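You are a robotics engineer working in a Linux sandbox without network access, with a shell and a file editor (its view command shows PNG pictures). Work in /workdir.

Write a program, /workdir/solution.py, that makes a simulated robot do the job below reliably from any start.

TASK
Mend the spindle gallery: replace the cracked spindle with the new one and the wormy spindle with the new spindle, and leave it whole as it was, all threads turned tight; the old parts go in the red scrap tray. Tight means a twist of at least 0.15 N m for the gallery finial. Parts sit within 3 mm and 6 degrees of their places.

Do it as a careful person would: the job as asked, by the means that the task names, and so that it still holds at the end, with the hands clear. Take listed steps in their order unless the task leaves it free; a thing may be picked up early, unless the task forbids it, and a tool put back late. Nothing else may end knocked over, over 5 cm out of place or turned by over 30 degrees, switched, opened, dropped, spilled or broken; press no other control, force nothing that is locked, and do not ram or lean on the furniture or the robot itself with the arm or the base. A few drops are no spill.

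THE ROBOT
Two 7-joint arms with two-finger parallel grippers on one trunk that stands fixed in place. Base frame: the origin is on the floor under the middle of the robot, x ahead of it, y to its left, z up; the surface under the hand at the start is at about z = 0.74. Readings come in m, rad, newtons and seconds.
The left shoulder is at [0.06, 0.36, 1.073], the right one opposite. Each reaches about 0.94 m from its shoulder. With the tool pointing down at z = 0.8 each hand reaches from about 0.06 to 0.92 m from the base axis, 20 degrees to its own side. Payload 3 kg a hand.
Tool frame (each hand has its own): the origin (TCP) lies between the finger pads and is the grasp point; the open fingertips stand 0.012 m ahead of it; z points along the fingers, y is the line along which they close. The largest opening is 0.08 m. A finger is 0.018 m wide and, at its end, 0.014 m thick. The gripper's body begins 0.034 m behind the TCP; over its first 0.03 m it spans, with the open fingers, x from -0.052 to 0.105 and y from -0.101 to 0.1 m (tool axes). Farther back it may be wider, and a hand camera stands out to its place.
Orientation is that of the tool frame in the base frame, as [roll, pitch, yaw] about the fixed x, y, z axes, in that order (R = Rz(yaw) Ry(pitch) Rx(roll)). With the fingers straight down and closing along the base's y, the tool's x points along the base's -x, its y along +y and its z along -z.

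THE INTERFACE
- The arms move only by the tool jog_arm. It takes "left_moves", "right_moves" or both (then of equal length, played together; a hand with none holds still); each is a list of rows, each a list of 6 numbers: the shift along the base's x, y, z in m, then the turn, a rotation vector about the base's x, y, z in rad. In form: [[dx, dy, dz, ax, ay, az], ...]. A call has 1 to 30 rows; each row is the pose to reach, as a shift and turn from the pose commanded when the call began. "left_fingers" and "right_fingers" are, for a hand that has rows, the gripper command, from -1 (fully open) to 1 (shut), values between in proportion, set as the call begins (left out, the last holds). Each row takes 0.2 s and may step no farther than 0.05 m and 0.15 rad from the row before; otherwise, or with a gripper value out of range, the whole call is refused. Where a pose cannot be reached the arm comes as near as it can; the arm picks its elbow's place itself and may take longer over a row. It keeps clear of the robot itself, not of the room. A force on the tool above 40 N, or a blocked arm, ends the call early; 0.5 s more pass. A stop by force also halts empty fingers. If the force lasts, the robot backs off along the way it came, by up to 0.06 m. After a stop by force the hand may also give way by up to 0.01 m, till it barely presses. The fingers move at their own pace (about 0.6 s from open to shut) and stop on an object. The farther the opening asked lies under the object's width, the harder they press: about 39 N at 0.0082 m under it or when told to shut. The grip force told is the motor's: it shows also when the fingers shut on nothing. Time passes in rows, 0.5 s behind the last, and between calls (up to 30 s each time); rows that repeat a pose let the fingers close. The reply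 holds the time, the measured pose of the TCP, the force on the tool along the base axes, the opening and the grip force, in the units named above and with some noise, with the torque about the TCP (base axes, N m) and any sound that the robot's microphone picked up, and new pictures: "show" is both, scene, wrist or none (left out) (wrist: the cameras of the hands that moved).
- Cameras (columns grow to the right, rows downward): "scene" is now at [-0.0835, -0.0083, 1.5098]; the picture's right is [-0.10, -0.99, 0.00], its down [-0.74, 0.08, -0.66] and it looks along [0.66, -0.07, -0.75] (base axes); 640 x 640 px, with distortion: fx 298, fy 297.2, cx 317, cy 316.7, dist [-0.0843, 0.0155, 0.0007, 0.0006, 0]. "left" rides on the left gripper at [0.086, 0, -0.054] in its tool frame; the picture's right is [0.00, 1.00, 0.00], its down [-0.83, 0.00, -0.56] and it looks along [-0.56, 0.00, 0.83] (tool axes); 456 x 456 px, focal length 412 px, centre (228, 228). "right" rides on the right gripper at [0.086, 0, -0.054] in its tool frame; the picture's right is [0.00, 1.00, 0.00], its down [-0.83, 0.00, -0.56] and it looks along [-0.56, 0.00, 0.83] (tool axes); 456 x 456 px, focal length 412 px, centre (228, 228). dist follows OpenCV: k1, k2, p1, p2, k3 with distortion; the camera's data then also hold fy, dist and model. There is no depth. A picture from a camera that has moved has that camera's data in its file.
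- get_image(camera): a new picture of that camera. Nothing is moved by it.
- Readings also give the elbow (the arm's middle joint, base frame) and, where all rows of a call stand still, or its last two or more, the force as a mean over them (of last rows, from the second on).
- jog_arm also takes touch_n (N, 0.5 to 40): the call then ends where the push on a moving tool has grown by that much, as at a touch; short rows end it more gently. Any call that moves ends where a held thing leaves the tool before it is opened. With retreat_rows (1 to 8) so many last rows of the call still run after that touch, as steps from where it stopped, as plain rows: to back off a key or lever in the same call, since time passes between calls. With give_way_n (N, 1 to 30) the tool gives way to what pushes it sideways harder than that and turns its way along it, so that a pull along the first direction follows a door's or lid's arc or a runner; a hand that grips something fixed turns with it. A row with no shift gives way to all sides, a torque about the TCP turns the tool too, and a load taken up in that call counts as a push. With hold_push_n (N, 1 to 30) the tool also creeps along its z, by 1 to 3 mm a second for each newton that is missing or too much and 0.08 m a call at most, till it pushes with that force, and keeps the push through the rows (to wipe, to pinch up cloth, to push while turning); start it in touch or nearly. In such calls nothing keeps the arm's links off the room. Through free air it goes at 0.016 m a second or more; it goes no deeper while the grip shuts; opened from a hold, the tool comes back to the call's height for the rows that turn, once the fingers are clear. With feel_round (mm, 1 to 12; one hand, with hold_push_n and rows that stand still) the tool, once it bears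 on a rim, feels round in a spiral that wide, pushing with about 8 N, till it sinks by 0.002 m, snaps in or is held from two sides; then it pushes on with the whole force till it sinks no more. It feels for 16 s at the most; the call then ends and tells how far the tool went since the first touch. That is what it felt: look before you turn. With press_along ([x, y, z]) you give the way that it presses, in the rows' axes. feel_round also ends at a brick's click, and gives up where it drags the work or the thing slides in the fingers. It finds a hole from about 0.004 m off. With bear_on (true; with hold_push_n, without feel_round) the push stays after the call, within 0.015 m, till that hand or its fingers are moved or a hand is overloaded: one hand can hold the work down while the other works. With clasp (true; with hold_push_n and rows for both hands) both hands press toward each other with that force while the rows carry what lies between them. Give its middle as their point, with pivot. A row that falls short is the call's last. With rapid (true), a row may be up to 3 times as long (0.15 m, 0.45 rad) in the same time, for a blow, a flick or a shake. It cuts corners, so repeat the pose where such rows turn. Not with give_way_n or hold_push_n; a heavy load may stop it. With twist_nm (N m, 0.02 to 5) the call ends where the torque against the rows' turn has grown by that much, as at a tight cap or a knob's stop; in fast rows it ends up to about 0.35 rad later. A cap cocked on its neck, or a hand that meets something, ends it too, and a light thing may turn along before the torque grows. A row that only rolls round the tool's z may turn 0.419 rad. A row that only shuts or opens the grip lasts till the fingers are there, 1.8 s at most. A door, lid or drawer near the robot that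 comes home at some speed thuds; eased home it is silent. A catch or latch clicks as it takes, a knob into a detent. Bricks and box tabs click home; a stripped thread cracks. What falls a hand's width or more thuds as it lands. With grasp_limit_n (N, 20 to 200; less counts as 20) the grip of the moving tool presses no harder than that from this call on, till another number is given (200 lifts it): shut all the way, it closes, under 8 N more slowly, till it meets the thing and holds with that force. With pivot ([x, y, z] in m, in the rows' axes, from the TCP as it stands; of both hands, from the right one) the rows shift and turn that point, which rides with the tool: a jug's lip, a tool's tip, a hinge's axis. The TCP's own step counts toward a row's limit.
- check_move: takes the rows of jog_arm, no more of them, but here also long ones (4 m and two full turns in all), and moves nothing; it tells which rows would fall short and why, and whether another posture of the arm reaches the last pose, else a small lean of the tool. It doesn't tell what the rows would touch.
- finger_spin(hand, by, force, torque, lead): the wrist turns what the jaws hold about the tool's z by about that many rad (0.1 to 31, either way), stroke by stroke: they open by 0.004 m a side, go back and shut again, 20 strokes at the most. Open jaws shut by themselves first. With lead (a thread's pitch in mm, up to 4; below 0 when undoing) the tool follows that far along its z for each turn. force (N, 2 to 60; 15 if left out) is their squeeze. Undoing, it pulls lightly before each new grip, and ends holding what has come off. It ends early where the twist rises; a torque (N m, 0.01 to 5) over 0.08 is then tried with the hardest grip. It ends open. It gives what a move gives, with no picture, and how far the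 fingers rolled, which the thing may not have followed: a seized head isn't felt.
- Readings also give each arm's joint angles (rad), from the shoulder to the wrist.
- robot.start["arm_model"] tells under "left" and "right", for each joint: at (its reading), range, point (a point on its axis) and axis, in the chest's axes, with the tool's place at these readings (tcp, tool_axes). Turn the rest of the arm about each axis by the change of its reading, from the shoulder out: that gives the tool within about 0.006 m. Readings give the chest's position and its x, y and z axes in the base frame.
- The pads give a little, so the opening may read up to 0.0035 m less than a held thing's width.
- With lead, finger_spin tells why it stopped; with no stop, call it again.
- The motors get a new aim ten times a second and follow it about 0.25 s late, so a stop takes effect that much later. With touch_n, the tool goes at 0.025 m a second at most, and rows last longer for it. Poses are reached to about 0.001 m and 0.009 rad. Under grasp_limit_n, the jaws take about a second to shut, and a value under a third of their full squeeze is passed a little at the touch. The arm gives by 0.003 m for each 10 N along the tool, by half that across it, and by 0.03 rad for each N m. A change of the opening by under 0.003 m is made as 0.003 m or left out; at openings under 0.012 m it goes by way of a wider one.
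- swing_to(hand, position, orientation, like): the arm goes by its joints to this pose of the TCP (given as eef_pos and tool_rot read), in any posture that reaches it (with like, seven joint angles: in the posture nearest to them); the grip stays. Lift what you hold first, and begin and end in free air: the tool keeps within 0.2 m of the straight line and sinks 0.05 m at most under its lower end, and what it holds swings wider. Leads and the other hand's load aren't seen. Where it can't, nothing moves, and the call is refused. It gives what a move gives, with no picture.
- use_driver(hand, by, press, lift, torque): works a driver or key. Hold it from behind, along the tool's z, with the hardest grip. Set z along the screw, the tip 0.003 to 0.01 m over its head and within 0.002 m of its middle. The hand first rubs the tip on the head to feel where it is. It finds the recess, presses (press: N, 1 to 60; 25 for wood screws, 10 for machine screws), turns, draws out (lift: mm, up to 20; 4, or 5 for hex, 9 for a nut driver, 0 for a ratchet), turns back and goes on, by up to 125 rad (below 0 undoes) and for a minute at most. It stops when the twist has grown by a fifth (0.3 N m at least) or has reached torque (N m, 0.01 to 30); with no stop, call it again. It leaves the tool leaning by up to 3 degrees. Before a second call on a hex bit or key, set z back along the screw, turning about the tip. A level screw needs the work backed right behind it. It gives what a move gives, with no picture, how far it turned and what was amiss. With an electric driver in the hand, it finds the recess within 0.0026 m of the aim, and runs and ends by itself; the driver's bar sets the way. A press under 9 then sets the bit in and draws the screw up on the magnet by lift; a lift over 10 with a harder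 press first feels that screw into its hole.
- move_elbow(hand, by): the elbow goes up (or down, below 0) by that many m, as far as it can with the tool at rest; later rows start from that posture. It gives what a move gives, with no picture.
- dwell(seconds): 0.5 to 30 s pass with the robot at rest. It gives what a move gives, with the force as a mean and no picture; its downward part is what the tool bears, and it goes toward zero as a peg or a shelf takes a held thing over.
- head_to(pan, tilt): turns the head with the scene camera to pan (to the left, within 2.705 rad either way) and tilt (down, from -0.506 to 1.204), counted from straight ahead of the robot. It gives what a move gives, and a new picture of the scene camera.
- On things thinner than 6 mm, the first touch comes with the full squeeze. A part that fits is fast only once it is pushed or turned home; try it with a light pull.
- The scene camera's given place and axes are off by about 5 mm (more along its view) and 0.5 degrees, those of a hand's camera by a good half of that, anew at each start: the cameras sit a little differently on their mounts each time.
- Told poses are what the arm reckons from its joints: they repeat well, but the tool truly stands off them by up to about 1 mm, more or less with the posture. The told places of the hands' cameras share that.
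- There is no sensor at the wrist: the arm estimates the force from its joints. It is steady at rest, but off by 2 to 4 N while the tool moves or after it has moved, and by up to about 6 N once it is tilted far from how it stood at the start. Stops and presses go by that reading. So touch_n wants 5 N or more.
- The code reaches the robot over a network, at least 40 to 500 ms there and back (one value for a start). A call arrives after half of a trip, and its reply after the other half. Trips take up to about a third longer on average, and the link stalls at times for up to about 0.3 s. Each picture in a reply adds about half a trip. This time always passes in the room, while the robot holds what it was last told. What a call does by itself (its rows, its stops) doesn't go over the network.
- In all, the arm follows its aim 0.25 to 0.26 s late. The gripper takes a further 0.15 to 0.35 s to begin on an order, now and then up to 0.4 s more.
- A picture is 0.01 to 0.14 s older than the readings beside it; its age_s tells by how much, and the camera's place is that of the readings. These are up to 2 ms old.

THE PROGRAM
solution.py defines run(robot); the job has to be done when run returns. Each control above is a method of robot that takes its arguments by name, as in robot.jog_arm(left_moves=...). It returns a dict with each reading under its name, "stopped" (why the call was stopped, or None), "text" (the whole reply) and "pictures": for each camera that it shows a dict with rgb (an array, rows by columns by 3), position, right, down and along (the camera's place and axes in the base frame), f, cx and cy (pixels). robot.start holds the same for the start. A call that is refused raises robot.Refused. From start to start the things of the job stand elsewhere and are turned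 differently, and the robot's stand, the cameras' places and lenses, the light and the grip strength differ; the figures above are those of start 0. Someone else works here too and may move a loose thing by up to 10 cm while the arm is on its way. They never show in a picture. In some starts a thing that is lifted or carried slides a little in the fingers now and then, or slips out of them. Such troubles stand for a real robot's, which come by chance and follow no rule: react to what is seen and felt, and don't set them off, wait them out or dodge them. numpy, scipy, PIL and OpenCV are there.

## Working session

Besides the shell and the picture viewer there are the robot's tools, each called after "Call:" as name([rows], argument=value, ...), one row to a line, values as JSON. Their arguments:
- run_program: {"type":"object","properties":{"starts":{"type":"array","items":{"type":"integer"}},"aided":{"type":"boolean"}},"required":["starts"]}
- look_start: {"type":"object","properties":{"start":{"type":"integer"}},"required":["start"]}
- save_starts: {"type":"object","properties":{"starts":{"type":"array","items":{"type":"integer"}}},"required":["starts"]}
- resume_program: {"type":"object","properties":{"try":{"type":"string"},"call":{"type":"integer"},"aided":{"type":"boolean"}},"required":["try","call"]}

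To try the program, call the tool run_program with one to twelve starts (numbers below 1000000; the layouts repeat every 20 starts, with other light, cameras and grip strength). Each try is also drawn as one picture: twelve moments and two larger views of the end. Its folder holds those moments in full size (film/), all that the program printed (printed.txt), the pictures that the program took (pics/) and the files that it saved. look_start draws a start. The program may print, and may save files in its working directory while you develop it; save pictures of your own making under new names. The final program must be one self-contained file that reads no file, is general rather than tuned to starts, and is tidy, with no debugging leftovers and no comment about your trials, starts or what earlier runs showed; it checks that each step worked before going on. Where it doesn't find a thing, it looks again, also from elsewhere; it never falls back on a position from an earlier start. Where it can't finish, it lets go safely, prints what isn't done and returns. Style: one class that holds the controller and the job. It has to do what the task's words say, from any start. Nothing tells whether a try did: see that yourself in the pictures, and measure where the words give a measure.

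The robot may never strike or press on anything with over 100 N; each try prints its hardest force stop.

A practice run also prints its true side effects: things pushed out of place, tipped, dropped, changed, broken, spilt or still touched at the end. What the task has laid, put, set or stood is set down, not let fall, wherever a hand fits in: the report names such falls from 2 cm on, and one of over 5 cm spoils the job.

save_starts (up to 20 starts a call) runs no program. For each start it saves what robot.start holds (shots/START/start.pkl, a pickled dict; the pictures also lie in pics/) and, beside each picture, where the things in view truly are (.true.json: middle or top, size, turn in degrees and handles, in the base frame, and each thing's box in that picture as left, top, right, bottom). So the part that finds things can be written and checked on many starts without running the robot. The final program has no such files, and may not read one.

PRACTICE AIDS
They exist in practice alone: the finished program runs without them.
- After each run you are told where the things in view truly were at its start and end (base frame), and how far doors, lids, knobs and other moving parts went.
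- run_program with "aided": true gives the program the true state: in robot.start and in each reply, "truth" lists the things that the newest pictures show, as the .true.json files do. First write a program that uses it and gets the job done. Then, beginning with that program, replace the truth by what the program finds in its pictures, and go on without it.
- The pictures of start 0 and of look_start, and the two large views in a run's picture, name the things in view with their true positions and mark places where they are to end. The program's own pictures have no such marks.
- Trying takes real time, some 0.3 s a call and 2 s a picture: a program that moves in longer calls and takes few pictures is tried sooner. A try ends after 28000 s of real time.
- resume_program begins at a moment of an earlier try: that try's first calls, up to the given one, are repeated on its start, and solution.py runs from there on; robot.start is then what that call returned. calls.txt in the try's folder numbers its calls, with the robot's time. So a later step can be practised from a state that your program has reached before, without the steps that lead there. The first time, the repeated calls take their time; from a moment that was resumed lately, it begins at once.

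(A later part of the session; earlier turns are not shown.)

```bash
cd /workdir && sed -n 1,420p src/b_job.py
```

```text
# ---------------------------------------------------------------- the robot

SIDE = {'left': 1, 'right': -1}
TABLE_HEIGHT = 0.74
FINGERTIP = 12
STUD_LENGTH = 6
FINIAL_LYING = 2.0  # how far the axis of a finial that lies on its side is from upright
HALF_TURN = np.arange(-6, 6) * np.pi / 12
FULL_TURN = np.arange(-12, 12) * np.pi / 12

# The hand behind its fingers, in the tool's axes: body, connector, camera, its bracket, grip handle, wrist.
HAND = [box((42, 204), (-112, -34)), box((26, 34), (-83, -44), (-40, 0)), box((39, 30), (-85, -47), (93.5, 0)),
        box((55, 16), (-100, -70), (52.5, 0)), box((110, 180), (-152, -112)), box((90, 90), (-270, -152))]
CAMERA = pose([0.086, 0, -0.054], np.array([Y, [-0.8276, 0, -0.5613], [-0.5613, 0, 0.8276]]).T)


def fingers(opening):
    half = opening / MM / 2
    return [part for k in (-1, 1) for part in (box((19, 15), (-12, 12.5), (0, k * (half + 7))),
                                               box((23, 25), (-34, -10), (0, k * (half + 13))))]


def skin(boxes, gap=8 * MM):
    """Points all over the faces of the boxes."""
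    points = []
    for s in boxes:
        lines = [np.linspace(a, b, int((b - a) / gap) + 2) for a, b in zip(s.low, s.high)]
        grid = np.array(list(itertools.product(*lines)))
        points.append(grid[((grid == s.low) | (grid == s.high)).any(1)])
    return np.vstack(points)


HAND_SKIN = skin(HAND)


def tool_pose(p=(0, 0, 0), yaw=0.0, lean=0.0):
    """Fingers down. At yaw 0 the camera is on the robot's side; lean tips the fingers away from the camera."""
    return pose(p, turn(UP * yaw) @ turn(-Y * lean) @ np.diag([-1.0, 1.0, -1.0]))


def tool_yaw(T):
    return float(np.arctan2(-T[0, 1], T[1, 1]))


def viewpoint(target, distance, yaw=0.0, lean=0.0):
    """The tool pose at which the hand's camera looks at the target from that distance."""
    T = tool_pose(yaw=yaw, lean=lean)
    return pose(target - place(T @ CAMERA, UP * distance)) @ T


def untwisted(grip):
    """A tool pose that is given in a part's axes, turned round the part's z until it has no yaw."""
    return pose(R=turn(-UP * tool_yaw(grip))) @ grip


def grip_lean(grip):
    """The lean of a tool pose that is given in a part's axes."""
    return float(np.arctan2(-grip[2, 0], -grip[2, 2]))


def wrap(angle):
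    return (angle + np.pi) % (2 * np.pi) - np.pi


def upright(T):
    return pose(T[:3, 3], turn(UP * heading(T)))


def at(x=0.0, y=0.0, z=0.0):
    """A shift given in mm, as a pose."""
    return pose(np.array([x, y, z]) * MM)


def make_part(name, what, widths, holds, leans, slack=6):
    """A thing to be moved, with the ways to hold it.

    The jaws close across its shaft's z, to one of the widths, at one of the holds along it. To be put in its
    place it has to be held by the first width, within slack of the first hold, and with a lean between the
    leans. home tells that it is still, or again, in its seat; T is its pose while it is known to lie loose.
    """
    return NS(name=name, what=what, widths=np.array(widths) * MM, holds=np.array(holds) * MM, leans=leans,
              slack=slack * MM, shaft=np.eye(4), home=True, T=None, last_seen=None)


def make_spindle(name, scrap=False):
    return make_part(name, SPINDLE, (19, 21), (83, 37, 4), None if scrap else (0.15, 1.05))


class GalleryMender:
    """The controller of both arms, and the job."""

    RESTING_POSTURE = [0.6, -0.75, -0.6, 2.55, -0.45, 1.27, 0.3]
    FINIAL_GRIP = tool_pose([0, 0, 14 * MM])
    TIGHT_TWIST = 0.25
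    NUDGES = ((0, 0), (0, 0), (1.3, 0), (-1.3, 0), (0, 1.3), (0, -1.3), (2.5, 0), (-2.5, 0))

    def __init__(self, robot):
        self.robot = robot
        self.now = robot.start
        self.shoulder = {hand: np.add(self.now['chest position'], self.now['arm_model'][hand]['point'][0])
                         for hand in SIDE}
        self.mount, self.cast = {camera: np.zeros(6) for camera in (*SIDE, 'scene')}, {}
        self.load = dict.fromkeys(SIDE)
        self.holder = self.fitter = None
        self.setbacks, self.blocked = 0, []
        self.base = self.stand = self.tray = self.stud = None
        self.table, self.table_views = TABLE_HEIGHT, []
        self.filled, self.stocked = list(SLOTS), list(STAND_HOLES)
        self.scrap, self.scrapped = [], 0
        self.finial = make_part('finial', FINIAL, (26,), (5,), (-0.02, 0.02))
        self.rail = make_part('top rail', RAIL, (34, 14), sorted(range(-150, 151, 25), key=abs), (1.2, 1.95), 90)
        self.old = [make_spindle(name, scrap=True) for name in ('cracked spindle', 'wormy spindle')]
        self.undone = [f'the {part.name} is not {goal}' for part in self.old for goal in ('in the tray', 'replaced')]

    # ------------------------------------------------------------ controller

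    def call(self, control, **arguments):
        """Runs one control and returns why it stopped, if it did."""
        self.now = getattr(self.robot, control)(**arguments)
        return self.now['stopped']

    def fell_short(self):
        return 'out of reach' in self.now['text']

    def wound_up(self):
        """Whether the last call fell short because a joint came to its end."""
        return self.fell_short() and 'at its end' in self.now['text']

    def tool(self, hand):
        return pose(self.now[hand + '_eef_pos'], Rotation.from_euler('xyz', self.now[hand + '_tool_rot']).as_matrix())

    def opening(self, hand):
        return self.now[hand + '_opening']

    def held(self, hand):
        """The pose of the part in the hand."""
        return self.tool(hand) @ inverse(self.load[hand].grip)

    def bearing(self, hand, T):
        way = T[:3, 3] - self.shoulder[hand]
        return np.arctan2(way[1], way[0])

    def roll(self, hand, T):
        """About how far the last joint is from the middle of its range at tool pose T, as a turn to the left."""
        return wrap(tool_yaw(T) - self.bearing(hand, T) + SIDE[hand] * np.pi / 4)

    def in_reach(self, hand, T):
        way = place(T, -0.21 * UP) - self.shoulder[hand]
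        along = way @ T[:3, 2]
        stretch = np.hypot(along, np.linalg.norm(way - along * T[:3, 2]) - 0.088)
        return 0.2 < stretch < 0.705 and abs(self.roll(hand, T)) < 2.75

    def crowds(self, hand, T):
        """Whether the hand at tool pose T comes close to the other arm."""
        other, = set(SIDE) - {hand}
        wrist, palm = place(self.tool(other), np.outer([-0.21, -0.05], UP))
        joints = np.array([self.shoulder[other], self.now[other + '_elbow'], wrist, palm])
        arm = np.linspace(joints[:-1], joints[1:], 8).reshape(-1, 3)
        return np.linalg.norm(place(T, HAND_SKIN[::10])[:, None] - arm, axis=2).min() < 0.14

    def path(self, hand, start, goal, step, turn_step):
        """Poses straight to the goal; the tool rolls the way round that the wrist allows."""
        axis = np.cross(start[:3, 2], goal[:3, 2])
        swing = unit(axis) * np.arctan2(np.linalg.norm(axis), start[:3, 2] @ goal[:3, 2])
        twist = heading(inverse(pose(R=turn(swing)) @ start) @ goal)
        allowed = self.roll(hand, start) + self.bearing(hand, start) - self.roll(hand, goal) - self.bearing(hand, goal)
        twist = allowed + wrap(twist - allowed)
        count = int(max(apart(start, goal) / step, np.hypot(twist, np.linalg.norm(swing)) / turn_step)) + 1
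        return [pose((1 - k) * start[:3, 3] + k * goal[:3, 3], turn(swing * k) @ start[:3, :3] @ turn(UP * twist * k))
                for k in np.arange(1, count + 1) / count]

    def rows(self, hand, poses):
        tool = self.tool(hand)
        return {hand + '_moves': [[*map(float, T[:3, 3] - tool[:3, 3]),
                                   *map(float, Rotation.from_matrix(T[:3, :3] @ tool[:3, :3].T).as_rotvec())]
                                  for T in poses]}

    def route(self, hand, start, goal):
        """The corners of a way to the goal: over the gallery, or with a load no higher than need be."""
        part = self.load[hand]
        top = self.table + (0.172 if self.finial.home else 0.152) + (part.hang if part else 0.03)
        for height in [*np.arange(min(start[2, 3], goal[2, 3]) if part else top, top, 0.02), top]:
            ends = [raised(end, height - end[2, 3]) if end[2, 3] < height - 0.005 else end for end in (start, goal)]
            if height == top or all(self.clearance(T, part.width, part) > 0.008
                                    for T in self.path(hand, *ends, 0.015, 0.1)):
                return [end for end in ends if end is not start and end is not goal] + [goal]

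    def can_visit(self, hand, *goals):
        """Whether the arm gets to the goals, one after the other, from its present posture."""
        poses = [self.tool(hand)]
        for goal in goals:
            for corner in self.route(hand, poses[-1], goal):
                poses += self.path(hand, poses[-1], corner, 1.0, 0.7)
        return 'every row is in reach' in self.robot.check_move(**self.rows(hand, poses[1:31]))['text']

    def jog(self, hand, goal, step=0.04, turn_step=0.125, **options):
        """Moves the tool straight to the goal, and returns why it stopped, if it did."""
        while True:
            poses = self.path(hand, self.tool(hand), goal, step, turn_step)
            stopped = self.call('jog_arm', **self.rows(hand, poses[:22]), **options)
            if self.check_loads(hand):
                continue
            if stopped or len(poses) <= 22 or apart(self.tool(hand), poses[21]) > 0.005 or self.fell_short():
                return stopped

    def move(self, hand, goal, step=0.04, **options):
        """A move that has to arrive."""
        stopped = self.jog(hand, goal, step, **options)
        if stopped or apart(self.tool(hand), goal) > 0.008:
            raise RuntimeError(f'the {hand} hand did not get through ({stopped or "out of reach"})')

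    def settle(self, hand, goal, point=(0, 0, 0)):
        """Moves until the point, given in the tool's axes, is as near to its goal as the arm can bring it."""
        self.move(hand, goal, 0.02)
        for _ in range(4):
            tool = self.tool(hand)
            miss = place(goal, point) - place(tool, point)
            askew = Rotation.from_matrix(goal[:3, :3] @ tool[:3, :3].T).magnitude()
            if np.linalg.norm(miss[:2]) < 0.3 * MM and abs(miss[2]) < 0.7 * MM and askew < 0.006:
                break
            if np.linalg.norm(self.now[hand + '_ft_force']) > 14:
                raise RuntimeError(f'the {hand} hand bears on something')
            self.move(hand, goal if askew >= 0.006 else pose(miss) @ tool)

    def come_down(self, hand, goal, beyond=0.0):
        """Lowers the tool to the goal, or that much beyond it, slowly at the last. Tells whether it met something."""
        return bool(self.jog(hand, raised(goal, 0.008), 0.01, touch_n=7)
                    or self.jog(hand, raised(goal, -beyond), 0.002, touch_n=6))

    def travel(self, hand, goal, strict=True):
        """Goes to the goal round the known things; unless strict, as near to it as the arm reaches."""
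        step = 0.025 if self.load[hand] else 0.04
        for corner in self.route(hand, self.tool(hand), goal):
            if strict:
                self.move(hand, corner, step)
            elif self.jog(hand, corner, step):
                raise RuntimeError(f'the {hand} hand met something ({self.now["stopped"]})')

    def park(self, hand):
        """Brings the hand back beside the work, and its arm into a posture far from the ends of its joints."""
        spot = [0.42, 0.41 * SIDE[hand], 1.1]
        self.travel(hand, tool_pose(spot), strict=False)
        if self.tool(hand)[2, 3] < 1.0:
            self.jog(hand, raised(self.tool(hand), spot[2] - self.tool(hand)[2, 3]))
        if np.abs(np.subtract(self.now[hand + '_joint angles'], self.RESTING_POSTURE)).max() > 0.3:
            self.call('swing_to', hand=hand, position=spot, orientation=[np.pi, 0.0, np.pi], like=self.RESTING_POSTURE)

    def unfold(self, hand):
        """Brings the arm from its rest out over the gallery, a posture from which it gets to all sides and back."""
        self.park(hand)
        self.travel(hand, self.base @ at(z=FINIAL_Z + 70) @ tool_pose(), strict=False)

    def set_jaws(self, hand, opening, **options):
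        self.call('jog_arm', **{hand + '_moves': [[0.0] * 6], hand + '_fingers': float(1 - opening / 0.04)}, **options)

    def grasp(self, hand, part, grip):
        """Shuts the jaws on the part; grip is the tool's pose in the part's axes."""
        self.set_jaws(hand, 0.0, grasp_limit_n=200)
        width = min(part.widths, key=lambda width: abs(width - MM - self.opening(hand)))
        if not -5 * MM < self.opening(hand) - width < 2 * MM:
            self.set_jaws(hand, min(0.08, max(part.widths[0], self.opening(hand)) + 0.014))
            raise RuntimeError(f'the jaws did not get a proper hold of the {part.name}')
        part.grip = nudge(grip, [0, inverse(grip)[1, 3], 0, 0, 0, 0])
        part.width, part.home, part.T, self.load[hand] = width, False, None, part
        part.hang = max(0.03, self.tool(hand)[2, 3] - place(self.held(hand), skin(part.what.solids))[:, 2].min())

    def release(self, hand):
        part = self.load[hand]
        part.last_seen, self.load[hand] = self.held(hand), None
        self.set_jaws(hand, part.width + 0.013)

    def check_loads(self, busy):
        """Notes parts that have slipped out of the jaws. Tells whether the last call was cut short by that."""
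        cut_short = 'left the tool' in (self.now['stopped'] or '')
        if cut_short:
            self.call('dwell', seconds=1.0)
        for hand, part in self.load.items():
            if part and (self.opening(hand) < 4 * MM or self.now[hand + '_gripper_force'] < 3):
                part.last_seen, self.load[hand] = self.held(hand), None
                if hand == busy:
                    raise RuntimeError(f'the {part.name} slipped out of the {hand} hand')
                print(f'The {part.name} slipped out of the {hand} hand; it will be picked up again.')
        return cut_short

    # ------------------------------------------------------------ seeing

    def look(self, camera):
        picture = self.robot.get_image(camera=camera)['pictures'][camera]
        covers = [(fingers(self.opening(hand)) + ([] if hand == camera else HAND), self.tool(hand)) for hand in SIDE]
        view = make_view(picture, self.mount[camera], covers, self.cast.get(camera))
        self.cast[camera] = view.cast
        return view

    def look_from(self, hand, T):
        """A view from tool pose T or near it, clear of the other arm. An arm that winds itself up starts afresh."""
        for _ in range(20):
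            if not any(self.crowds(hand, way) for way in self.path(hand, self.tool(hand), T, 0.08, 0.5)):
                break
            T = pose(Y * SIDE[hand] * 0.02) @ T
        self.travel(hand, T, strict=False)
        if self.wound_up() and not self.load[hand]:
            self.park(hand)
            self.travel(hand, T, strict=False)
        return self.look(hand)

    def look_at_gallery(self, hand, point, distance, yaw=0.0, lean=0.0):
        return self.look_from(hand, self.base @ viewpoint(np.array(point) * MM, distance, yaw, lean))

    def gallery(self):
        return gallery(self.filled, self.rail.home, self.finial.home)

    def obstacles(self, tint=None):
        """The known things as (solids, pose); with a tint, only the fixed ones of that colour."""
        whole = self.gallery()
        teal = whole.solids[:whole.tinted]
        known = [('teal', teal, self.base), ('wood', whole.solids[len(teal):], self.base),
                 ('wood', stand(self.stocked).solids, self.stand), ('red', TRAY_WALLS, self.tray)]
        known += [(None, part.what.solids, part.T) for part in (self.finial, self.rail)]
        known += [(None, SPINDLE.solids, T) for T in self.scrap]
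        return [(solids, T) for colour, solids, T in known if T is not None and tint in (None, colour)]

    def clearance(self, T, opening, load=None):
        """How near the hand, and its load if given, come to the known things; the fingers may come a bit nearer."""
        body, tips, things = place(T, HAND_SKIN), place(T, skin(fingers(opening), 5 * MM)), self.obstacles()
        if load:
            body = np.vstack([body, place(T @ inverse(load.grip), skin(load.what.solids))])
        return min(gaps(body, things).min(), gaps(tips, things).min() + 2.5 * MM, body[:, 2].min() - self.table)

    def has_room(self, hand, T, opening, margin=3 * MM):
        """Whether the hand can come down to tool pose T."""
        return (self.in_reach(hand, T) and place(T, skin(fingers(opening), 1.0))[:, 2].min() > self.table + 0.5 * MM
                and all(self.clearance(raised(T, height), opening) > margin for height in (0, 0.02, 0.05, 0.09))
                and not self.crowds(hand, raised(T, 0.16)))

    def past_load(self, hand, view):
        """The view, with what the hand holds blocking the sight."""
        return covered(view, [(self.load[hand].what.solids, self.held(hand))] if self.load[hand] else [])

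    def measure_base(self, views):
        """Measures the gallery anew, since it has some play in its cleats."""
        found = max((fit(views, self.gallery(), self.base @ at(x, y), [2 * MM, 2 * MM, MM, 0.002, 0.002, 0.006])
                     for x, y in ((0, 0), (2, 0), (-2, 0), (0, 2), (0, -2))), key=lambda f: f.support)
        if found.support < 0.45:
            raise RuntimeError('the gallery is not to be seen where it stood')
        self.base = upright(found.T)
        return found.T

    def measure_load(self, hand, view):
        """Measures how the part sits in the jaws, since it may have slid or turned. Tells whether it was seen."""
        part, tool = self.load[hand], self.tool(hand)

        def best_fit(guesses):
            return max((fit([view], part.what, T, [3 * MM, 0.7 * MM, 3 * MM, 0.005, 0.04, 0.005], axes=tool)
                        for T in guesses), key=merit)

        poses = [nudge(tool, [0, 0, 0, 0, angle, 0]) @ inverse(part.grip) for angle in np.linspace(-0.4, 0.4, 21)]
        shifts = lattice(0.018, 1.5 * MM, tool[:3, [0, 2]].T)
        found = best_fit([self.held(hand), *search([view], part.what, poses, shifts, 1.5 * MM, count=3)])
        found = best_fit(pose(tool[:3, 0] * x * MM) @ found.T for x in range(-8, 9, 2))
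        if merit(found) < 0.2:
            self.check_loads(hand)
            return False
        part.grip = inverse(found.T) @ tool
        return True

    def look_past_load(self, hand):
        """Measures the load, and returns the view past it. A load that cannot be made out is set down."""
        part, view = self.load[hand], self.look(hand)
        if not self.measure_load(hand, view):
            self.lay_aside(hand)
            raise RuntimeError(f'the {part.name} was not to be seen in the {hand} hand')
        return self.past_load(hand, view)

    def under(self, points, height=0.0):
        """The spots on the table under the points, or that high over it."""
        return points * [1, 1, 0] + (self.table + height) * UP

    def spots_round(self, T, step):
        """Spots on the table under T and round it, the nearest first, but none far behind the gallery."""
        spots = self.under(T[:3, 3]) + sorted(lattice(step, step), key=np.linalg.norm)
        return [spots[0], *spots[1:][place(inverse(self.base), spots[1:])[:, 0] < 0.08]]

    def seek(self, hand, name, what, guess, angles):
        """Finds a thing that stands on the table near the guess, looking round more widely if need be.

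        A find counts only in a view from right above it, which shows the whole thing.
        """
        for spot in self.spots_round(guess, 0.16):
            for _ in range(3):
                view = self.past_load(hand, self.look_from(hand, viewpoint(spot + 0.03 * UP, 0.36, lean=-0.15)))
                found = locate(view, what, pose(spot), 0.14, angles, avoid=[(BOARD, self.base)])
                if apart(found.T, pose(spot)) < 0.04 and found.contrast > 0.25 and found.support + found.contrast > 1.0:
                    return found.T, view
                if apart(found.T, pose(spot)) < 0.04 or merit(found) < 0.12:
                    break
                spot = found.T[:3, 3]
        raise RuntimeError(f'the {name} is not to be found')

    def seek_tray(self, hand):
        """Finds the tray, and the spindles in it by how much of its floor they hide."""
        self.tray, view = self.seek(hand, 'scrap tray', TRAY, self.tray, HALF_TURN)
        floor = lattice(0.09, 2 * MM)
        floor = place(self.tray @ at(z=TRAY_FLOOR + 10), floor[np.abs(floor[:, 0]) < 0.063])
        bare = sample(view.tints['red'] + view.tints['gold'], project(view, floor)) > 0.5
        taken = floor[in_sight(view, floor) & ~bare]
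        runs = itertools.islice(rods(taken, 0.11, 0.012), int(len(taken) * 2 ** 2 / SPINDLE_AREA + 0.3))
        self.scrap = [pose(middle, lying(way)) @ at(z=-44) for middle, way in runs]

    def seek_stand(self, hand):
        self.stand, _ = self.seek(hand, 'stand of the new spindles', stand(self.stocked), self.stand, FULL_TURN)

    def look_round(self, hand, spot):
        """Views of a spot on the table from several sides."""
        self.park(hand)
        self.set_jaws(hand, 0.08)
        self.table_views = [
            covered(self.look_from(hand, viewpoint(spot + 0.03 * UP, 0.4, yaw * SIDE[hand], lean)), self.obstacles())
            for yaw, lean in ((-1.5, 0.0), (0.0, -0.45), (0.0, 0.1), (1.3, 0.0))]
```

```bash
cd /workdir && sed -n 420,830p src/b_job.py
```

```text
            for yaw, lean in ((-1.5, 0.0), (0.0, -0.45), (0.0, 0.1), (1.3, 0.0))]
        return self.table_views

    def rests(self, what, T):
        """Whether a thing at pose T has the table or a known thing to rest on."""
        body = place(T, skin(what.solids))
        return min(body[:, 2].min() - self.table, gaps(body, self.obstacles()).min()) < 0.02

    def find(self, hand, part):
        """Finds a part that lies loose, whichever way, near where it was last seen.

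        A spindle in the tray is scrap and does not count. One on the wooden board is told by its paler hue.
        """
        part.T, looks, taken = None, [(part.what, self.obstacles(part.what.tint), 0.6)], []
        if part.what is SPINDLE:
            standing = [(SPINDLE.solids, self.base @ at(0, y, SLOT_Z)) for y in self.filled]
            standing += [(SPINDLE.solids, self.stand @ at(0, y, STAND_Z)) for y in self.stocked]
            looks, taken = [*looks, (PALE_SPINDLE, standing, 0.74)], [(TRAY.solids, self.tray), *standing]

        def possible(points):
            return (points[:, 2] > self.table + 4 * MM) & (gaps(points, taken) > 0)

        room = (lattice(0.26, 5 * MM)[:, None] + np.arange(5, 165, 5)[:, None] * MM * UP).reshape(-1, 3)
        for spot in self.spots_round(part.last_seen, 0.2):
            views = self.look_round(hand, spot)
            for what, alike, support in looks:
                T = find_fallen(views, what, strays(views, what.tint, spot + room, alike), possible, support)
                if T is not None and self.rests(what, T):
                    if what is FINIAL and tilt(T) < 0.12:
                        T = pose(self.under(T[:3, 3], max(0.0, T[2, 3] - self.table)))
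                    part.T = part.last_seen = T
                    return
        raise RuntimeError(f'the {part.name} is not to be found')

    # ------------------------------------------------------------ loose parts

    def misfit(self, part, grip):
        """How far a grip is from one with which the part can be put in its place."""
        grip = untwisted(inverse(part.shaft) @ grip)
        lean = grip_lean(grip)
        if not part.leans:
            return max(0.0, 0.55 - abs(lean))
        crossing = grip[2, 3] + grip[0, 3] / np.tan(lean) if abs(lean) > 0.15 else part.holds[0]
        return (max(0.0, part.leans[0] - lean, lean - part.leans[1])
                + 20 * max(0.0, abs(crossing - part.holds[0]) - part.slack))

    def grips(self, hand, part, T):
        """Yields the ways to grip a part at pose T, with their cost. Jaws that close askew turn it straight."""
        shaft = T @ part.shaft
        if part is self.rail and shaft[:3, 2] @ self.base[:3, 1] * SIDE[hand] > 0:
            shaft = nudge(shaft, [0, 0, 0, np.pi, 0, 0])
        axis = shaft[:3, 2]
        yaws, leans = FULL_TURN + np.arctan2(axis[1], axis[0]), np.arange(-5, 6) * 0.15
        most_skew, most_off = 1.1 if part.what is SPINDLE else 0.2, 4 if part is self.finial else 10
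        for yaw, lean, hold, back in itertools.product(yaws, leans, part.holds, (0, 3, 6, 9, 12)):
            goal = tool_pose(place(shaft, hold * UP), yaw, lean) @ at(z=-back)
            x, y, z = axis @ goal[:3, :3]
            skew = np.arcsin(min(abs(y), 1.0))
            if skew < most_skew and back * np.hypot(x, y) < most_off:
                grip = part.shaft @ tool_pose(hold * UP, 0, np.arctan2(-x, -z)) @ at(z=-back)
                blocked = any(apart(goal, B) < 0.015 and abs(goal[:3, 1] @ B[:3, 1]) > 0.9 for B in self.blocked)
                cost = (self.misfit(part, grip) + 4 * skew + 0.4 * abs(lean) + 0.02 * back + 3 * blocked
                        + 0.05 * abs(self.roll(hand, goal)) + (10 * abs(hold) if part is self.rail else 0))
                opening = min(0.08, (part.widths.max() + 0.018 * np.sin(skew)) / np.cos(skew) + 0.011)
                yield NS(cost=cost, goal=goal, grip=grip, opening=opening)

    def plan_grip(self, hand, part, T):
        """The handiest grip on a part at pose T that has room and catches nothing else in the jaws, or None."""
        options = sorted(self.grips(hand, part, T), key=lambda option: option.cost)
        for margin, extra_cost in ((7 * MM, 0.5), (3 * MM, np.inf)):
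            for option in options:
                if (option.cost <= options[0].cost + extra_cost
                        and all(self.has_room(hand, option.goal, gap, margin) for gap in (option.opening, 0.012))
                        and self.can_visit(hand, option.goal)):
                    return option
        return None

    def shoves(self, part, T):
        """Yields ways to shove a part at pose T into the open.

        Each is the place of the fingertips, their shift, and whether they drag the part by its top, which is
        the last resort for one that lies close against a wall.
        """
        things, shoves, radius = self.obstacles(), [], part.widths[0] / 2
        spots = place(T @ part.shaft, np.outer(np.unique(np.linspace(part.holds.min(), part.holds.max(), 5)), UP))
        ways = [(spot, spot, turn(UP * angle) @ X * 0.01) for spot in spots for angle in FULL_TURN[::2]]
        if part is self.rail:
            first, *_, last = sorted(spots, key=lambda spot: -SIDE[self.holder] * spot[1])
            ways.append((last + 0.012 * unit(last - first), first, 0.02 * unit((first - last) * [1, 1, 0])))
        for spot, freed, step in ways:
            low, high = (gaps(freed + np.outer(range(6), step) + z * UP, things) for z in (0.0, 0.12))
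            gain = np.minimum(high, 0.14) + 0.5 * np.minimum(low, 0.042)
            gain = (gain - gain[0]) * np.cumprod(low >= min(low[0], radius) - 2 * MM)
            if gain.max() > 0.004:
                shoves.append((gain.max() * (1 if spot is freed else 4), spot, step * gain.argmax()))
        shoves.sort(key=lambda shove: -shove[0])
        for _, spot, shift in shoves:
            for lift, back in itertools.product((-6 * MM, 3 * MM, 6 * MM), (8 * MM, 13 * MM, 19 * MM)):
                yield spot - (radius + back) * unit(shift) + lift * UP, shift + (back - 0.01) * unit(shift), False
        for lift, ahead, (_, spot, shift) in itertools.product((5 * MM, 14 * MM), (0, 4 * MM, 8 * MM), shoves):
            yield spot + ahead * unit(shift) + (radius + lift) * UP, shift, True

    def plan_shove(self, hand, part, T):
        """The first of the shoves for which the hand has room, with a tool pose for the place of the fingertips."""
        tips, leans = skin(fingers(0.0), 5 * MM), (0.0, 0.15, 0.3, 0.38, 0.46, 0.54, -0.3, -0.6)
        turns = [tool_pose((0, 0, 0), yaw, lean) @ at(z=-FINGERTIP) for lean in leans for yaw in FULL_TURN]
        turns = [raised(R, -place(R, tips)[:, 2].min()) for R in turns]
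        outlines = np.vstack([place(R, skin(HAND + fingers(0.0), 0.05)) for R in turns])
        for point, shift, on_top in self.shoves(part, T):
            roomy = gaps(point + outlines, self.obstacles()).reshape(len(turns), -1).min(1) > 0
            for start in (pose(point) @ R for R in itertools.compress(turns, roomy)):
                if gaps(place(start, tips), [(part.what.solids, T)]).min() > MM and self.has_room(hand, start, 0.0):
                    share = max(itertools.takewhile(lambda k: self.has_room(hand, pose(k * shift) @ start, 0.0),
                                                    np.linspace(0.125, 1, 8)), default=0)
                    if share > 0.3 and self.can_visit(hand, start):
                        return start, share * shift, on_top
        raise RuntimeError(f'there is no getting at the {part.name} where it lies')

    def shove_clear(self, hand, part, T):
        start, shift, on_top = self.plan_shove(hand, part, T)
        self.set_jaws(hand, 0.0)
        self.travel(hand, raised(start, 0.04))
        self.come_down(hand, start, 0.012 * on_top)
        if on_top:
            self.jog(hand, pose(shift) @ self.tool(hand), 0.004, hold_push_n=6)
        else:
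            self.jog(hand, pose(shift + MM * UP) @ self.tool(hand), 0.004, touch_n=8)
        self.move(hand, raised(self.tool(hand), 0.05))

    def pick_up(self, hand, part):
        """Grips and lifts a part that lies loose, shoving it into the open first if need be."""
        for _ in range(4):
            if part.T is None:
                self.find(hand, part)
            T, part.T = part.T, None
            self.unfold(hand)
            plan = self.plan_grip(hand, part, T)
            if plan:
                break
            self.shove_clear(hand, part, T)
        else:
            raise RuntimeError(f'the {part.name} does not come into the open')
        self.set_jaws(hand, plan.opening)
        view = covered(self.look_from(hand, raised(plan.goal, 0.05)), self.obstacles())
        found = fit([view], part.what, T, np.repeat([2 * MM, 0.02], 3), 10)
        if found.support < 0.35 or found.contrast < 0.15:
            raise RuntimeError(f'the {part.name} is no longer where it was seen')
        goal = pose((place(found.T @ inverse(T), plan.goal[:3, 3]) - plan.goal[:3, 3]) * [1, 1, 0]) @ plan.goal
        touched = self.come_down(hand, goal)
        short = self.tool(hand)[2, 3] - goal[2, 3]
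        if short > 5 * MM:
            self.blocked.append(goal)
            raise RuntimeError(f'the {hand} hand does not get down to the {part.name}')
        self.settle(hand, raised(goal, short + MM if touched else 0))
        self.grasp(hand, part, plan.grip @ inverse(goal) @ self.tool(hand))
        self.move(hand, raised(self.tool(hand), 0.03), 0.005, touch_n=20)

    def hold(self, hand, part):
        """Sees to it that the hand holds the part so that it can be put in its place, changing the grip if need be."""
        for _ in range(4):
            if not self.load[hand]:
                self.pick_up(hand, part)
            if self.misfit(part, part.grip) < 0.05 and abs(part.width - part.widths[0]) < 3 * MM:
                return
            if not (part is self.finial and self.stand_finial_up(hand)):
                self.lay_aside(hand)
        raise RuntimeError(f'the {part.name} cannot be brought into a proper grip')

    def is_bare(self, points):
        """Whether the last views of the table show nothing but its even top under these points."""
        points, seen = self.under(points), False
        for view in self.table_views:
            pixels = project(view, points[in_sight(view, points)])
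            if len(pixels) > 0.8 * len(points):
                shade, seen = sample(view.rgb, pixels).sum(1), True
                if sample(view.tints['plain'], pixels).mean() < 0.9 or shade.std() > 0.2 * shade.mean():
                    return False
        return seen

    def work_spot(self):
        """The spot on the table in front of the gallery, round which parts are set down."""
        return place(self.base, np.array([-120, 0, TABLE_Z]) * MM)

    def way_to_lay(self, part, yaw):
        """How the held finial or spindle is set on the work spot in a way that it can rest, and then gripped better."""
        lean, spot = grip_lean(part.grip), self.work_spot()
        tip = np.pi / 2 if part.what is SPINDLE else FINIAL_LYING if abs(lean) > 1.0 else 0.0
        T = tool_pose(spot, yaw, np.clip(lean - np.sign(lean) * tip, -0.75, 0.42))
        body = place(T @ inverse(part.grip), skin(part.what.solids))
        T = raised(T, self.table + MM - np.vstack([body, place(T, skin(fingers(part.width + 0.013)))])[:, 2].min())
        rest = pose(self.under((T @ inverse(part.grip))[:3, 3], 0.01 if tip else 0.0),
                    turn(UP * (yaw + np.pi * (tip * lean < 0))) @ turn(Y * tip))
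        again = rest @ tool_pose(part.holds[0] * UP, 0, max(tip - 0.6, 0.0)) @ at(z=-9)
        low = np.vstack([place(T, HAND_SKIN), place(again, HAND_SKIN)])
        return NS(poses=(T, again), body=body, ground=(body[::12, None] + lattice(0.012, 0.012)).reshape(-1, 3),
                  low=low[low[:, 2] < self.table + 0.042][::4])

    def free_place(self, hand):
        """A tool pose that sets the load on bare table, if possible with room to grip it properly afterwards."""
        spot, things, shifts = self.work_spot(), self.obstacles(), lattice(0.26, 0.02)
        ahead, sideways = (shifts @ self.base[:3, :2]).T
        shifts = shifts[(np.abs(ahead) < 0.11) & (sideways * SIDE[hand] > -0.11)]
        shifts = shifts[gaps(spot + shifts, things) > 0.025]
        cost = 0.1 * np.linalg.norm(shifts, axis=1) - np.minimum(gaps(spot + shifts, things), 0.045)
        ways = [self.way_to_lay(self.load[hand], yaw)
                for yaw in sorted(FULL_TURN, key=lambda yaw: abs(self.roll(hand, tool_pose(spot, yaw))))]
        for margin, count in ((0.01, 2), (0.003, 2), (0.003, 1)):
            for shift, way in itertools.product(shifts[np.argsort(cost)], ways):
                poses, low = [pose(shift) @ T for T in way.poses[:count]], way.low + shift
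                if (gaps(way.body + shift, things).min() > margin + 0.005
                        and all(self.has_room(hand, T, 0.04, margin) for T in poses)
                        and self.is_bare(np.vstack([way.ground + shift, low[gaps(low, things) > 0.035]]))
                        and self.can_visit(hand, poses[0])):
                    return poses[0]
        raise RuntimeError(f'there is no free place for the {self.load[hand].name}')

    def beside_gallery(self, height):
        """Where the rail waits."""
        return self.base @ at(0, 550 * SIDE[self.holder], height)

    def set_down(self, hand, goal):
        """Lowers the load until it meets its support, which it does at about the goal, and lets go."""
        if not self.come_down(hand, raised(goal, 0.015), 0.035):
            raise RuntimeError(f'the {self.load[hand].name} did not meet its support')
        self.release(hand)

    def lay_aside(self, hand):
        """Sets the load down on the table. A rail that is held on edge is then tipped over on to its face."""
        part = self.load[hand]
        goal = self.beside_gallery(TABLE_Z + 7) @ part.grip if part is self.rail else self.free_place(hand)
        self.travel(hand, raised(goal, 0.04))
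        self.set_down(hand, goal)
        if part is self.rail and part.width < part.widths[0]:
            self.set_jaws(hand, 0.08)
            self.move(hand, pose(self.under(self.tool(hand)[:3, 3], 0.036), goal[:3, :3]))
            self.jog(hand, self.tool(hand) @ at(y=55), 0.005, touch_n=10)
        self.move(hand, raised(self.tool(hand), 0.05), 0.015)

    def stand_finial_up(self, hand):
        """Stands a finial that is held from the side on the rail, where the hand can lean. Tells whether it did."""
        grip, lean = self.finial.grip, grip_lean(self.finial.grip)
        if not (self.rail.home and 0.7 < abs(lean) < 2.05):
            return False
        most = max(1.25, abs(lean) - 0.5)
        for y, yaw in itertools.product((77, -77), (0.0, 0.15, -0.15)):
            spot = self.base @ at(0, y * SIDE[hand], FINIAL_Z + 7)
            yaw += heading(spot) + np.pi * (lean < 0)
            goal = tool_pose(spot[:3, 3], yaw, np.clip(lean, -most, most))
            goal[:3, 3] += spot[:3, 3] - (goal @ inverse(grip))[:3, 3]
            over = tool_pose(goal[:3, 3] + 0.05 * UP, yaw)
            if self.has_room(hand, raised(goal, 0.008), 0.04) and self.can_visit(hand, over, goal):
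                self.travel(hand, over)
                self.move(hand, raised(goal, 0.04), 0.025)
                self.set_down(hand, goal)
                self.move(hand, raised(self.tool(hand), 0.06), 0.015)
                self.move(hand, raised(over, 0.02))
                return True
        return False

    # ------------------------------------------------------------ getting to know the place

    def survey(self):
        """Finds the gallery, the stand and the tray with the head camera, and shares out the work."""
        for hand in SIDE:
            self.park(hand)
        for pan, tilt_down in ((0.0, 0.8), (0.4, 0.9), (-0.4, 0.9), (0.0, 0.6)):
            self.call('head_to', pan=pan, tilt=tilt_down)
            view = self.look('scene')
            ahead = pose([0.65, pan, TABLE_HEIGHT]) @ at(z=-TABLE_Z)
            found = locate(view, gallery(), ahead, 0.45, np.linspace(-1.4, 1.4, 17))
            if found.support > 0.5 and found.contrast > 0.35:
                break
        else:
            raise RuntimeError('the gallery is not to be found')
        self.base = found.T
        around = pose(place(self.base, UP * TABLE_Z * MM))
        self.stand = locate(view, stand(), around, 0.4, HALF_TURN, avoid=[(BOARD, self.base)]).T
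        self.tray = locate(view, TRAY, around, 0.45, HALF_TURN, avoid=[(BOARD, self.base)]).T
        hands = sorted(SIDE, key=lambda hand: SIDE[hand] * (self.stand[1, 3] - self.base[1, 3]))
        if not self.in_reach(hands[0], self.base @ at(z=FINIAL_Z + 60) @ self.FINIAL_GRIP):
            hands.reverse()
        self.holder, self.fitter = hands
        self.rail.shaft = pose(R=np.array([-UP, X * SIDE[self.holder], -Y * SIDE[self.holder]]).T)

    def feel_height(self, hand):
        """How high the gallery stands, from a touch on its rail with the fingertips."""
        self.set_jaws(hand, 0.012)
        spot = self.base @ tool_pose(np.array([0, 77 * SIDE[hand], FINIAL_Z + FINGERTIP]) * MM)
        self.travel(hand, raised(spot, 0.012))
        if not self.jog(hand, raised(spot, -0.009), 0.001, touch_n=6):
            raise RuntimeError(f'the {hand} hand does not feel the rail')
        height = self.tool(hand)[2, 3] - (FINIAL_Z + FINGERTIP) * MM
        self.move(hand, raised(self.tool(hand), 0.04))
        self.set_jaws(hand, 0.08)
        return height

    def calibrate(self, hand, poses):
        """Finds how the hand's camera sits on its mount, from views of the gallery at these tool poses."""
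        for yaw in (0.0, 0.3, -0.3):
            overview = self.look_at_gallery(hand, (0, 0, 80), 0.42, yaw, 0.2)
            found = locate(overview, self.gallery(), self.base, 0.06, (-0.08, 0, 0.08))
            if found.support > 0.35 and found.contrast > 0.25:
                break
        else:
            raise RuntimeError(f'the {hand} hand does not see the gallery')
        self.base = found.T
        views = [overview] + [self.look_from(hand, self.base @ T) for T in poses]
        rough = fit([tinted(view, 'teal') for view in views], self.gallery(), self.base,
                    [8 * MM, 8 * MM, 3 * MM, 0.002, 0.002, 0.02], 30, mount=self.mount[hand])
        self.base = upright(rough.T)
        self.base[2, 3] = self.feel_height(hand)
        found = max((fit(views, self.gallery(), self.base, [3 * MM, 3 * MM, 0.05 * MM, 0.002, 0.002, 0.01], reach,
                         mount=rough.mount) for reach in (8, 14)), key=lambda f: f.support)
        if found.support < 0.6:
            raise RuntimeError(f'the views of the {hand} hand do not agree')
        self.mount[hand], self.base = found.mount, upright(found.T)
        self.table = self.base[2, 3] + TABLE_Z * MM
        for view in views:
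            view.eye = nudge(view.told, found.mount)
        return views

    def rate_spindles(self, hand, yaw=0.0):
        """For each slot, the blemishes of its spindle and whether that stands in its place."""
        rating = {}
        for y in (-77, 77):
            view = self.look_at_gallery(hand, (0, y, 68), 0.25, yaw, 0.5)
            base = self.measure_base([view])
            view = covered(view, self.obstacles('teal'))
            for slot in (slot for slot in SLOTS if slot * y > 0):
                seat = base @ at(0, slot, SLOT_Z)
                found = fit([view], SPINDLE, seat, [MM, MM, 2 * MM, 0.03, 0.03, 0])
                rating[slot] = blemishes(view, seat)
                rating[slot].seated = found.support > 0.4 and apart(found.T, seat) < 4 * MM
        return rating

    def examine(self):
        """Readies the hand that changes the spindles, and finds the slots of the cracked and the wormy one."""
        hand = self.fitter
        self.calibrate(hand, [viewpoint(np.array(point) * MM, distance, yaw * SIDE[hand], lean)
                              for point, distance, yaw, lean in (((0, 0, 110), 0.22, 1.0, -0.2),
                                                                 ((0, 0, 110), 0.22, -1.0, 0.0),
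                                                                 ((0, 50, 90), 0.2, 0.0, 0.6),
                                                                 ((0, -50, 90), 0.2, 0.0, 0.6))])
        worst = {slot: NS(share=0.0, length=0.0) for slot in SLOTS}
        for yaw in (0.0, 0.5, -0.5):
            for slot, seen in self.rate_spindles(hand, yaw).items():
                worst[slot] = max(worst[slot], seen, key=lambda b: b.share)
            order = sorted(SLOTS, key=lambda slot: -worst[slot].share)
            if worst[order[1]].share > 0.015 + 2 * worst[order[2]].share:
                break
        else:
            raise RuntimeError('the damaged spindles cannot be told from the sound ones')
        self.seek_stand(hand)
        self.park(hand)
        return sorted(order[:2], key=lambda slot: -worst[slot].length)

    def round_poses(self, hand, T):
        """Tool poses over T, a quarter turn apart, across the range of the wrist."""
        middle = self.bearing(hand, T) - SIDE[hand] * np.pi / 4
        return [tool_pose(T[:3, 3], middle + SIDE[hand] * k * np.pi / 2) for k in (1.5, 0.5, -0.5, -1.5)]

    def prepare(self):
        """Readies the hand that takes the gallery apart, and looks over the table for a place for the finial."""
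        hand = self.holder
        over = self.round_poses(hand, self.base @ at(z=FINIAL_Z + 75))
        self.calibrate(hand, [viewpoint(UP * 0.09, 0.24, lean=0.5)] + [inverse(self.base) @ T for T in over])
        self.seek_tray(hand)
        self.look_round(hand, self.work_spot())

    # ------------------------------------------------------------ the finial

    def track_finial(self):
        """Looks for a finial that has got away; it may be on its stud after all."""
        finial = self.finial
        if not finial.home and not self.load[self.holder] and finial.T is None:
            self.find(self.holder, finial)
            off = finial.T[:3, 3] - self.stud[:3, 3]
            if np.hypot(*off[:2]) < 8 * MM and off[2] > -0.01 and tilt(finial.T) < 0.25:
                finial.home, finial.T = True, None

    def look_over_middle(self):
        """Views of the middle of the gallery from all round."""
        hand = self.holder
        self.set_jaws(hand, 0.05)
        return [self.look_from(hand, T) for T in self.round_poses(hand, self.base @ at(z=FINIAL_Z + 55))]

    def hover_over_finial(self):
        """Measures where the finial stands on its stud, and stays above it."""
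        hand = self.holder
        self.park(hand)
        views = self.look_over_middle()
        seat = upright(self.measure_base(views) @ at(z=FINIAL_Z))
        found = max((fit(views, FINIAL, raised(seat, z * MM), [2 * MM, 2 * MM, MM, 0, 0, 0]) for z in (0, 3, 6)),
                    key=merit)
        self.stud = raised(found.T, seat[2, 3] - found.T[2, 3])
        if found.support < 0.35 or found.contrast < 0.3:
            self.finial.home, self.finial.last_seen, self.stud = False, seat, seat
            raise RuntimeError('the finial is not to be seen on its stud')
        self.set_jaws(hand, 0.04)
        self.travel(hand, self.round_poses(hand, raised(self.stud, 0.05))[2])

    def centre_on_finial(self):
        """Brings the open jaws round the finial on its stud, and returns how high it stands over the rail."""
        hand, view = self.holder, self.look(self.holder)
        found = max((fit([view], FINIAL, raised(self.stud, z * MM), [0.5 * MM, 0.5 * MM, 2 * MM, 0.01, 0.01, 0])
                     for z in (0, 2, 4, 6)), key=merit)
        if found.support < 0.35 or found.contrast < 0.3:
            self.set_jaws(hand, 0.04)
            raise RuntimeError('the finial is not where it was measured')
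        height = found.T[2, 3] - self.stud[2, 3]
        centre = self.stud[:3, 3] + UP * np.clip(height + 12.5 * MM, 14 * MM, 19 * MM)
```

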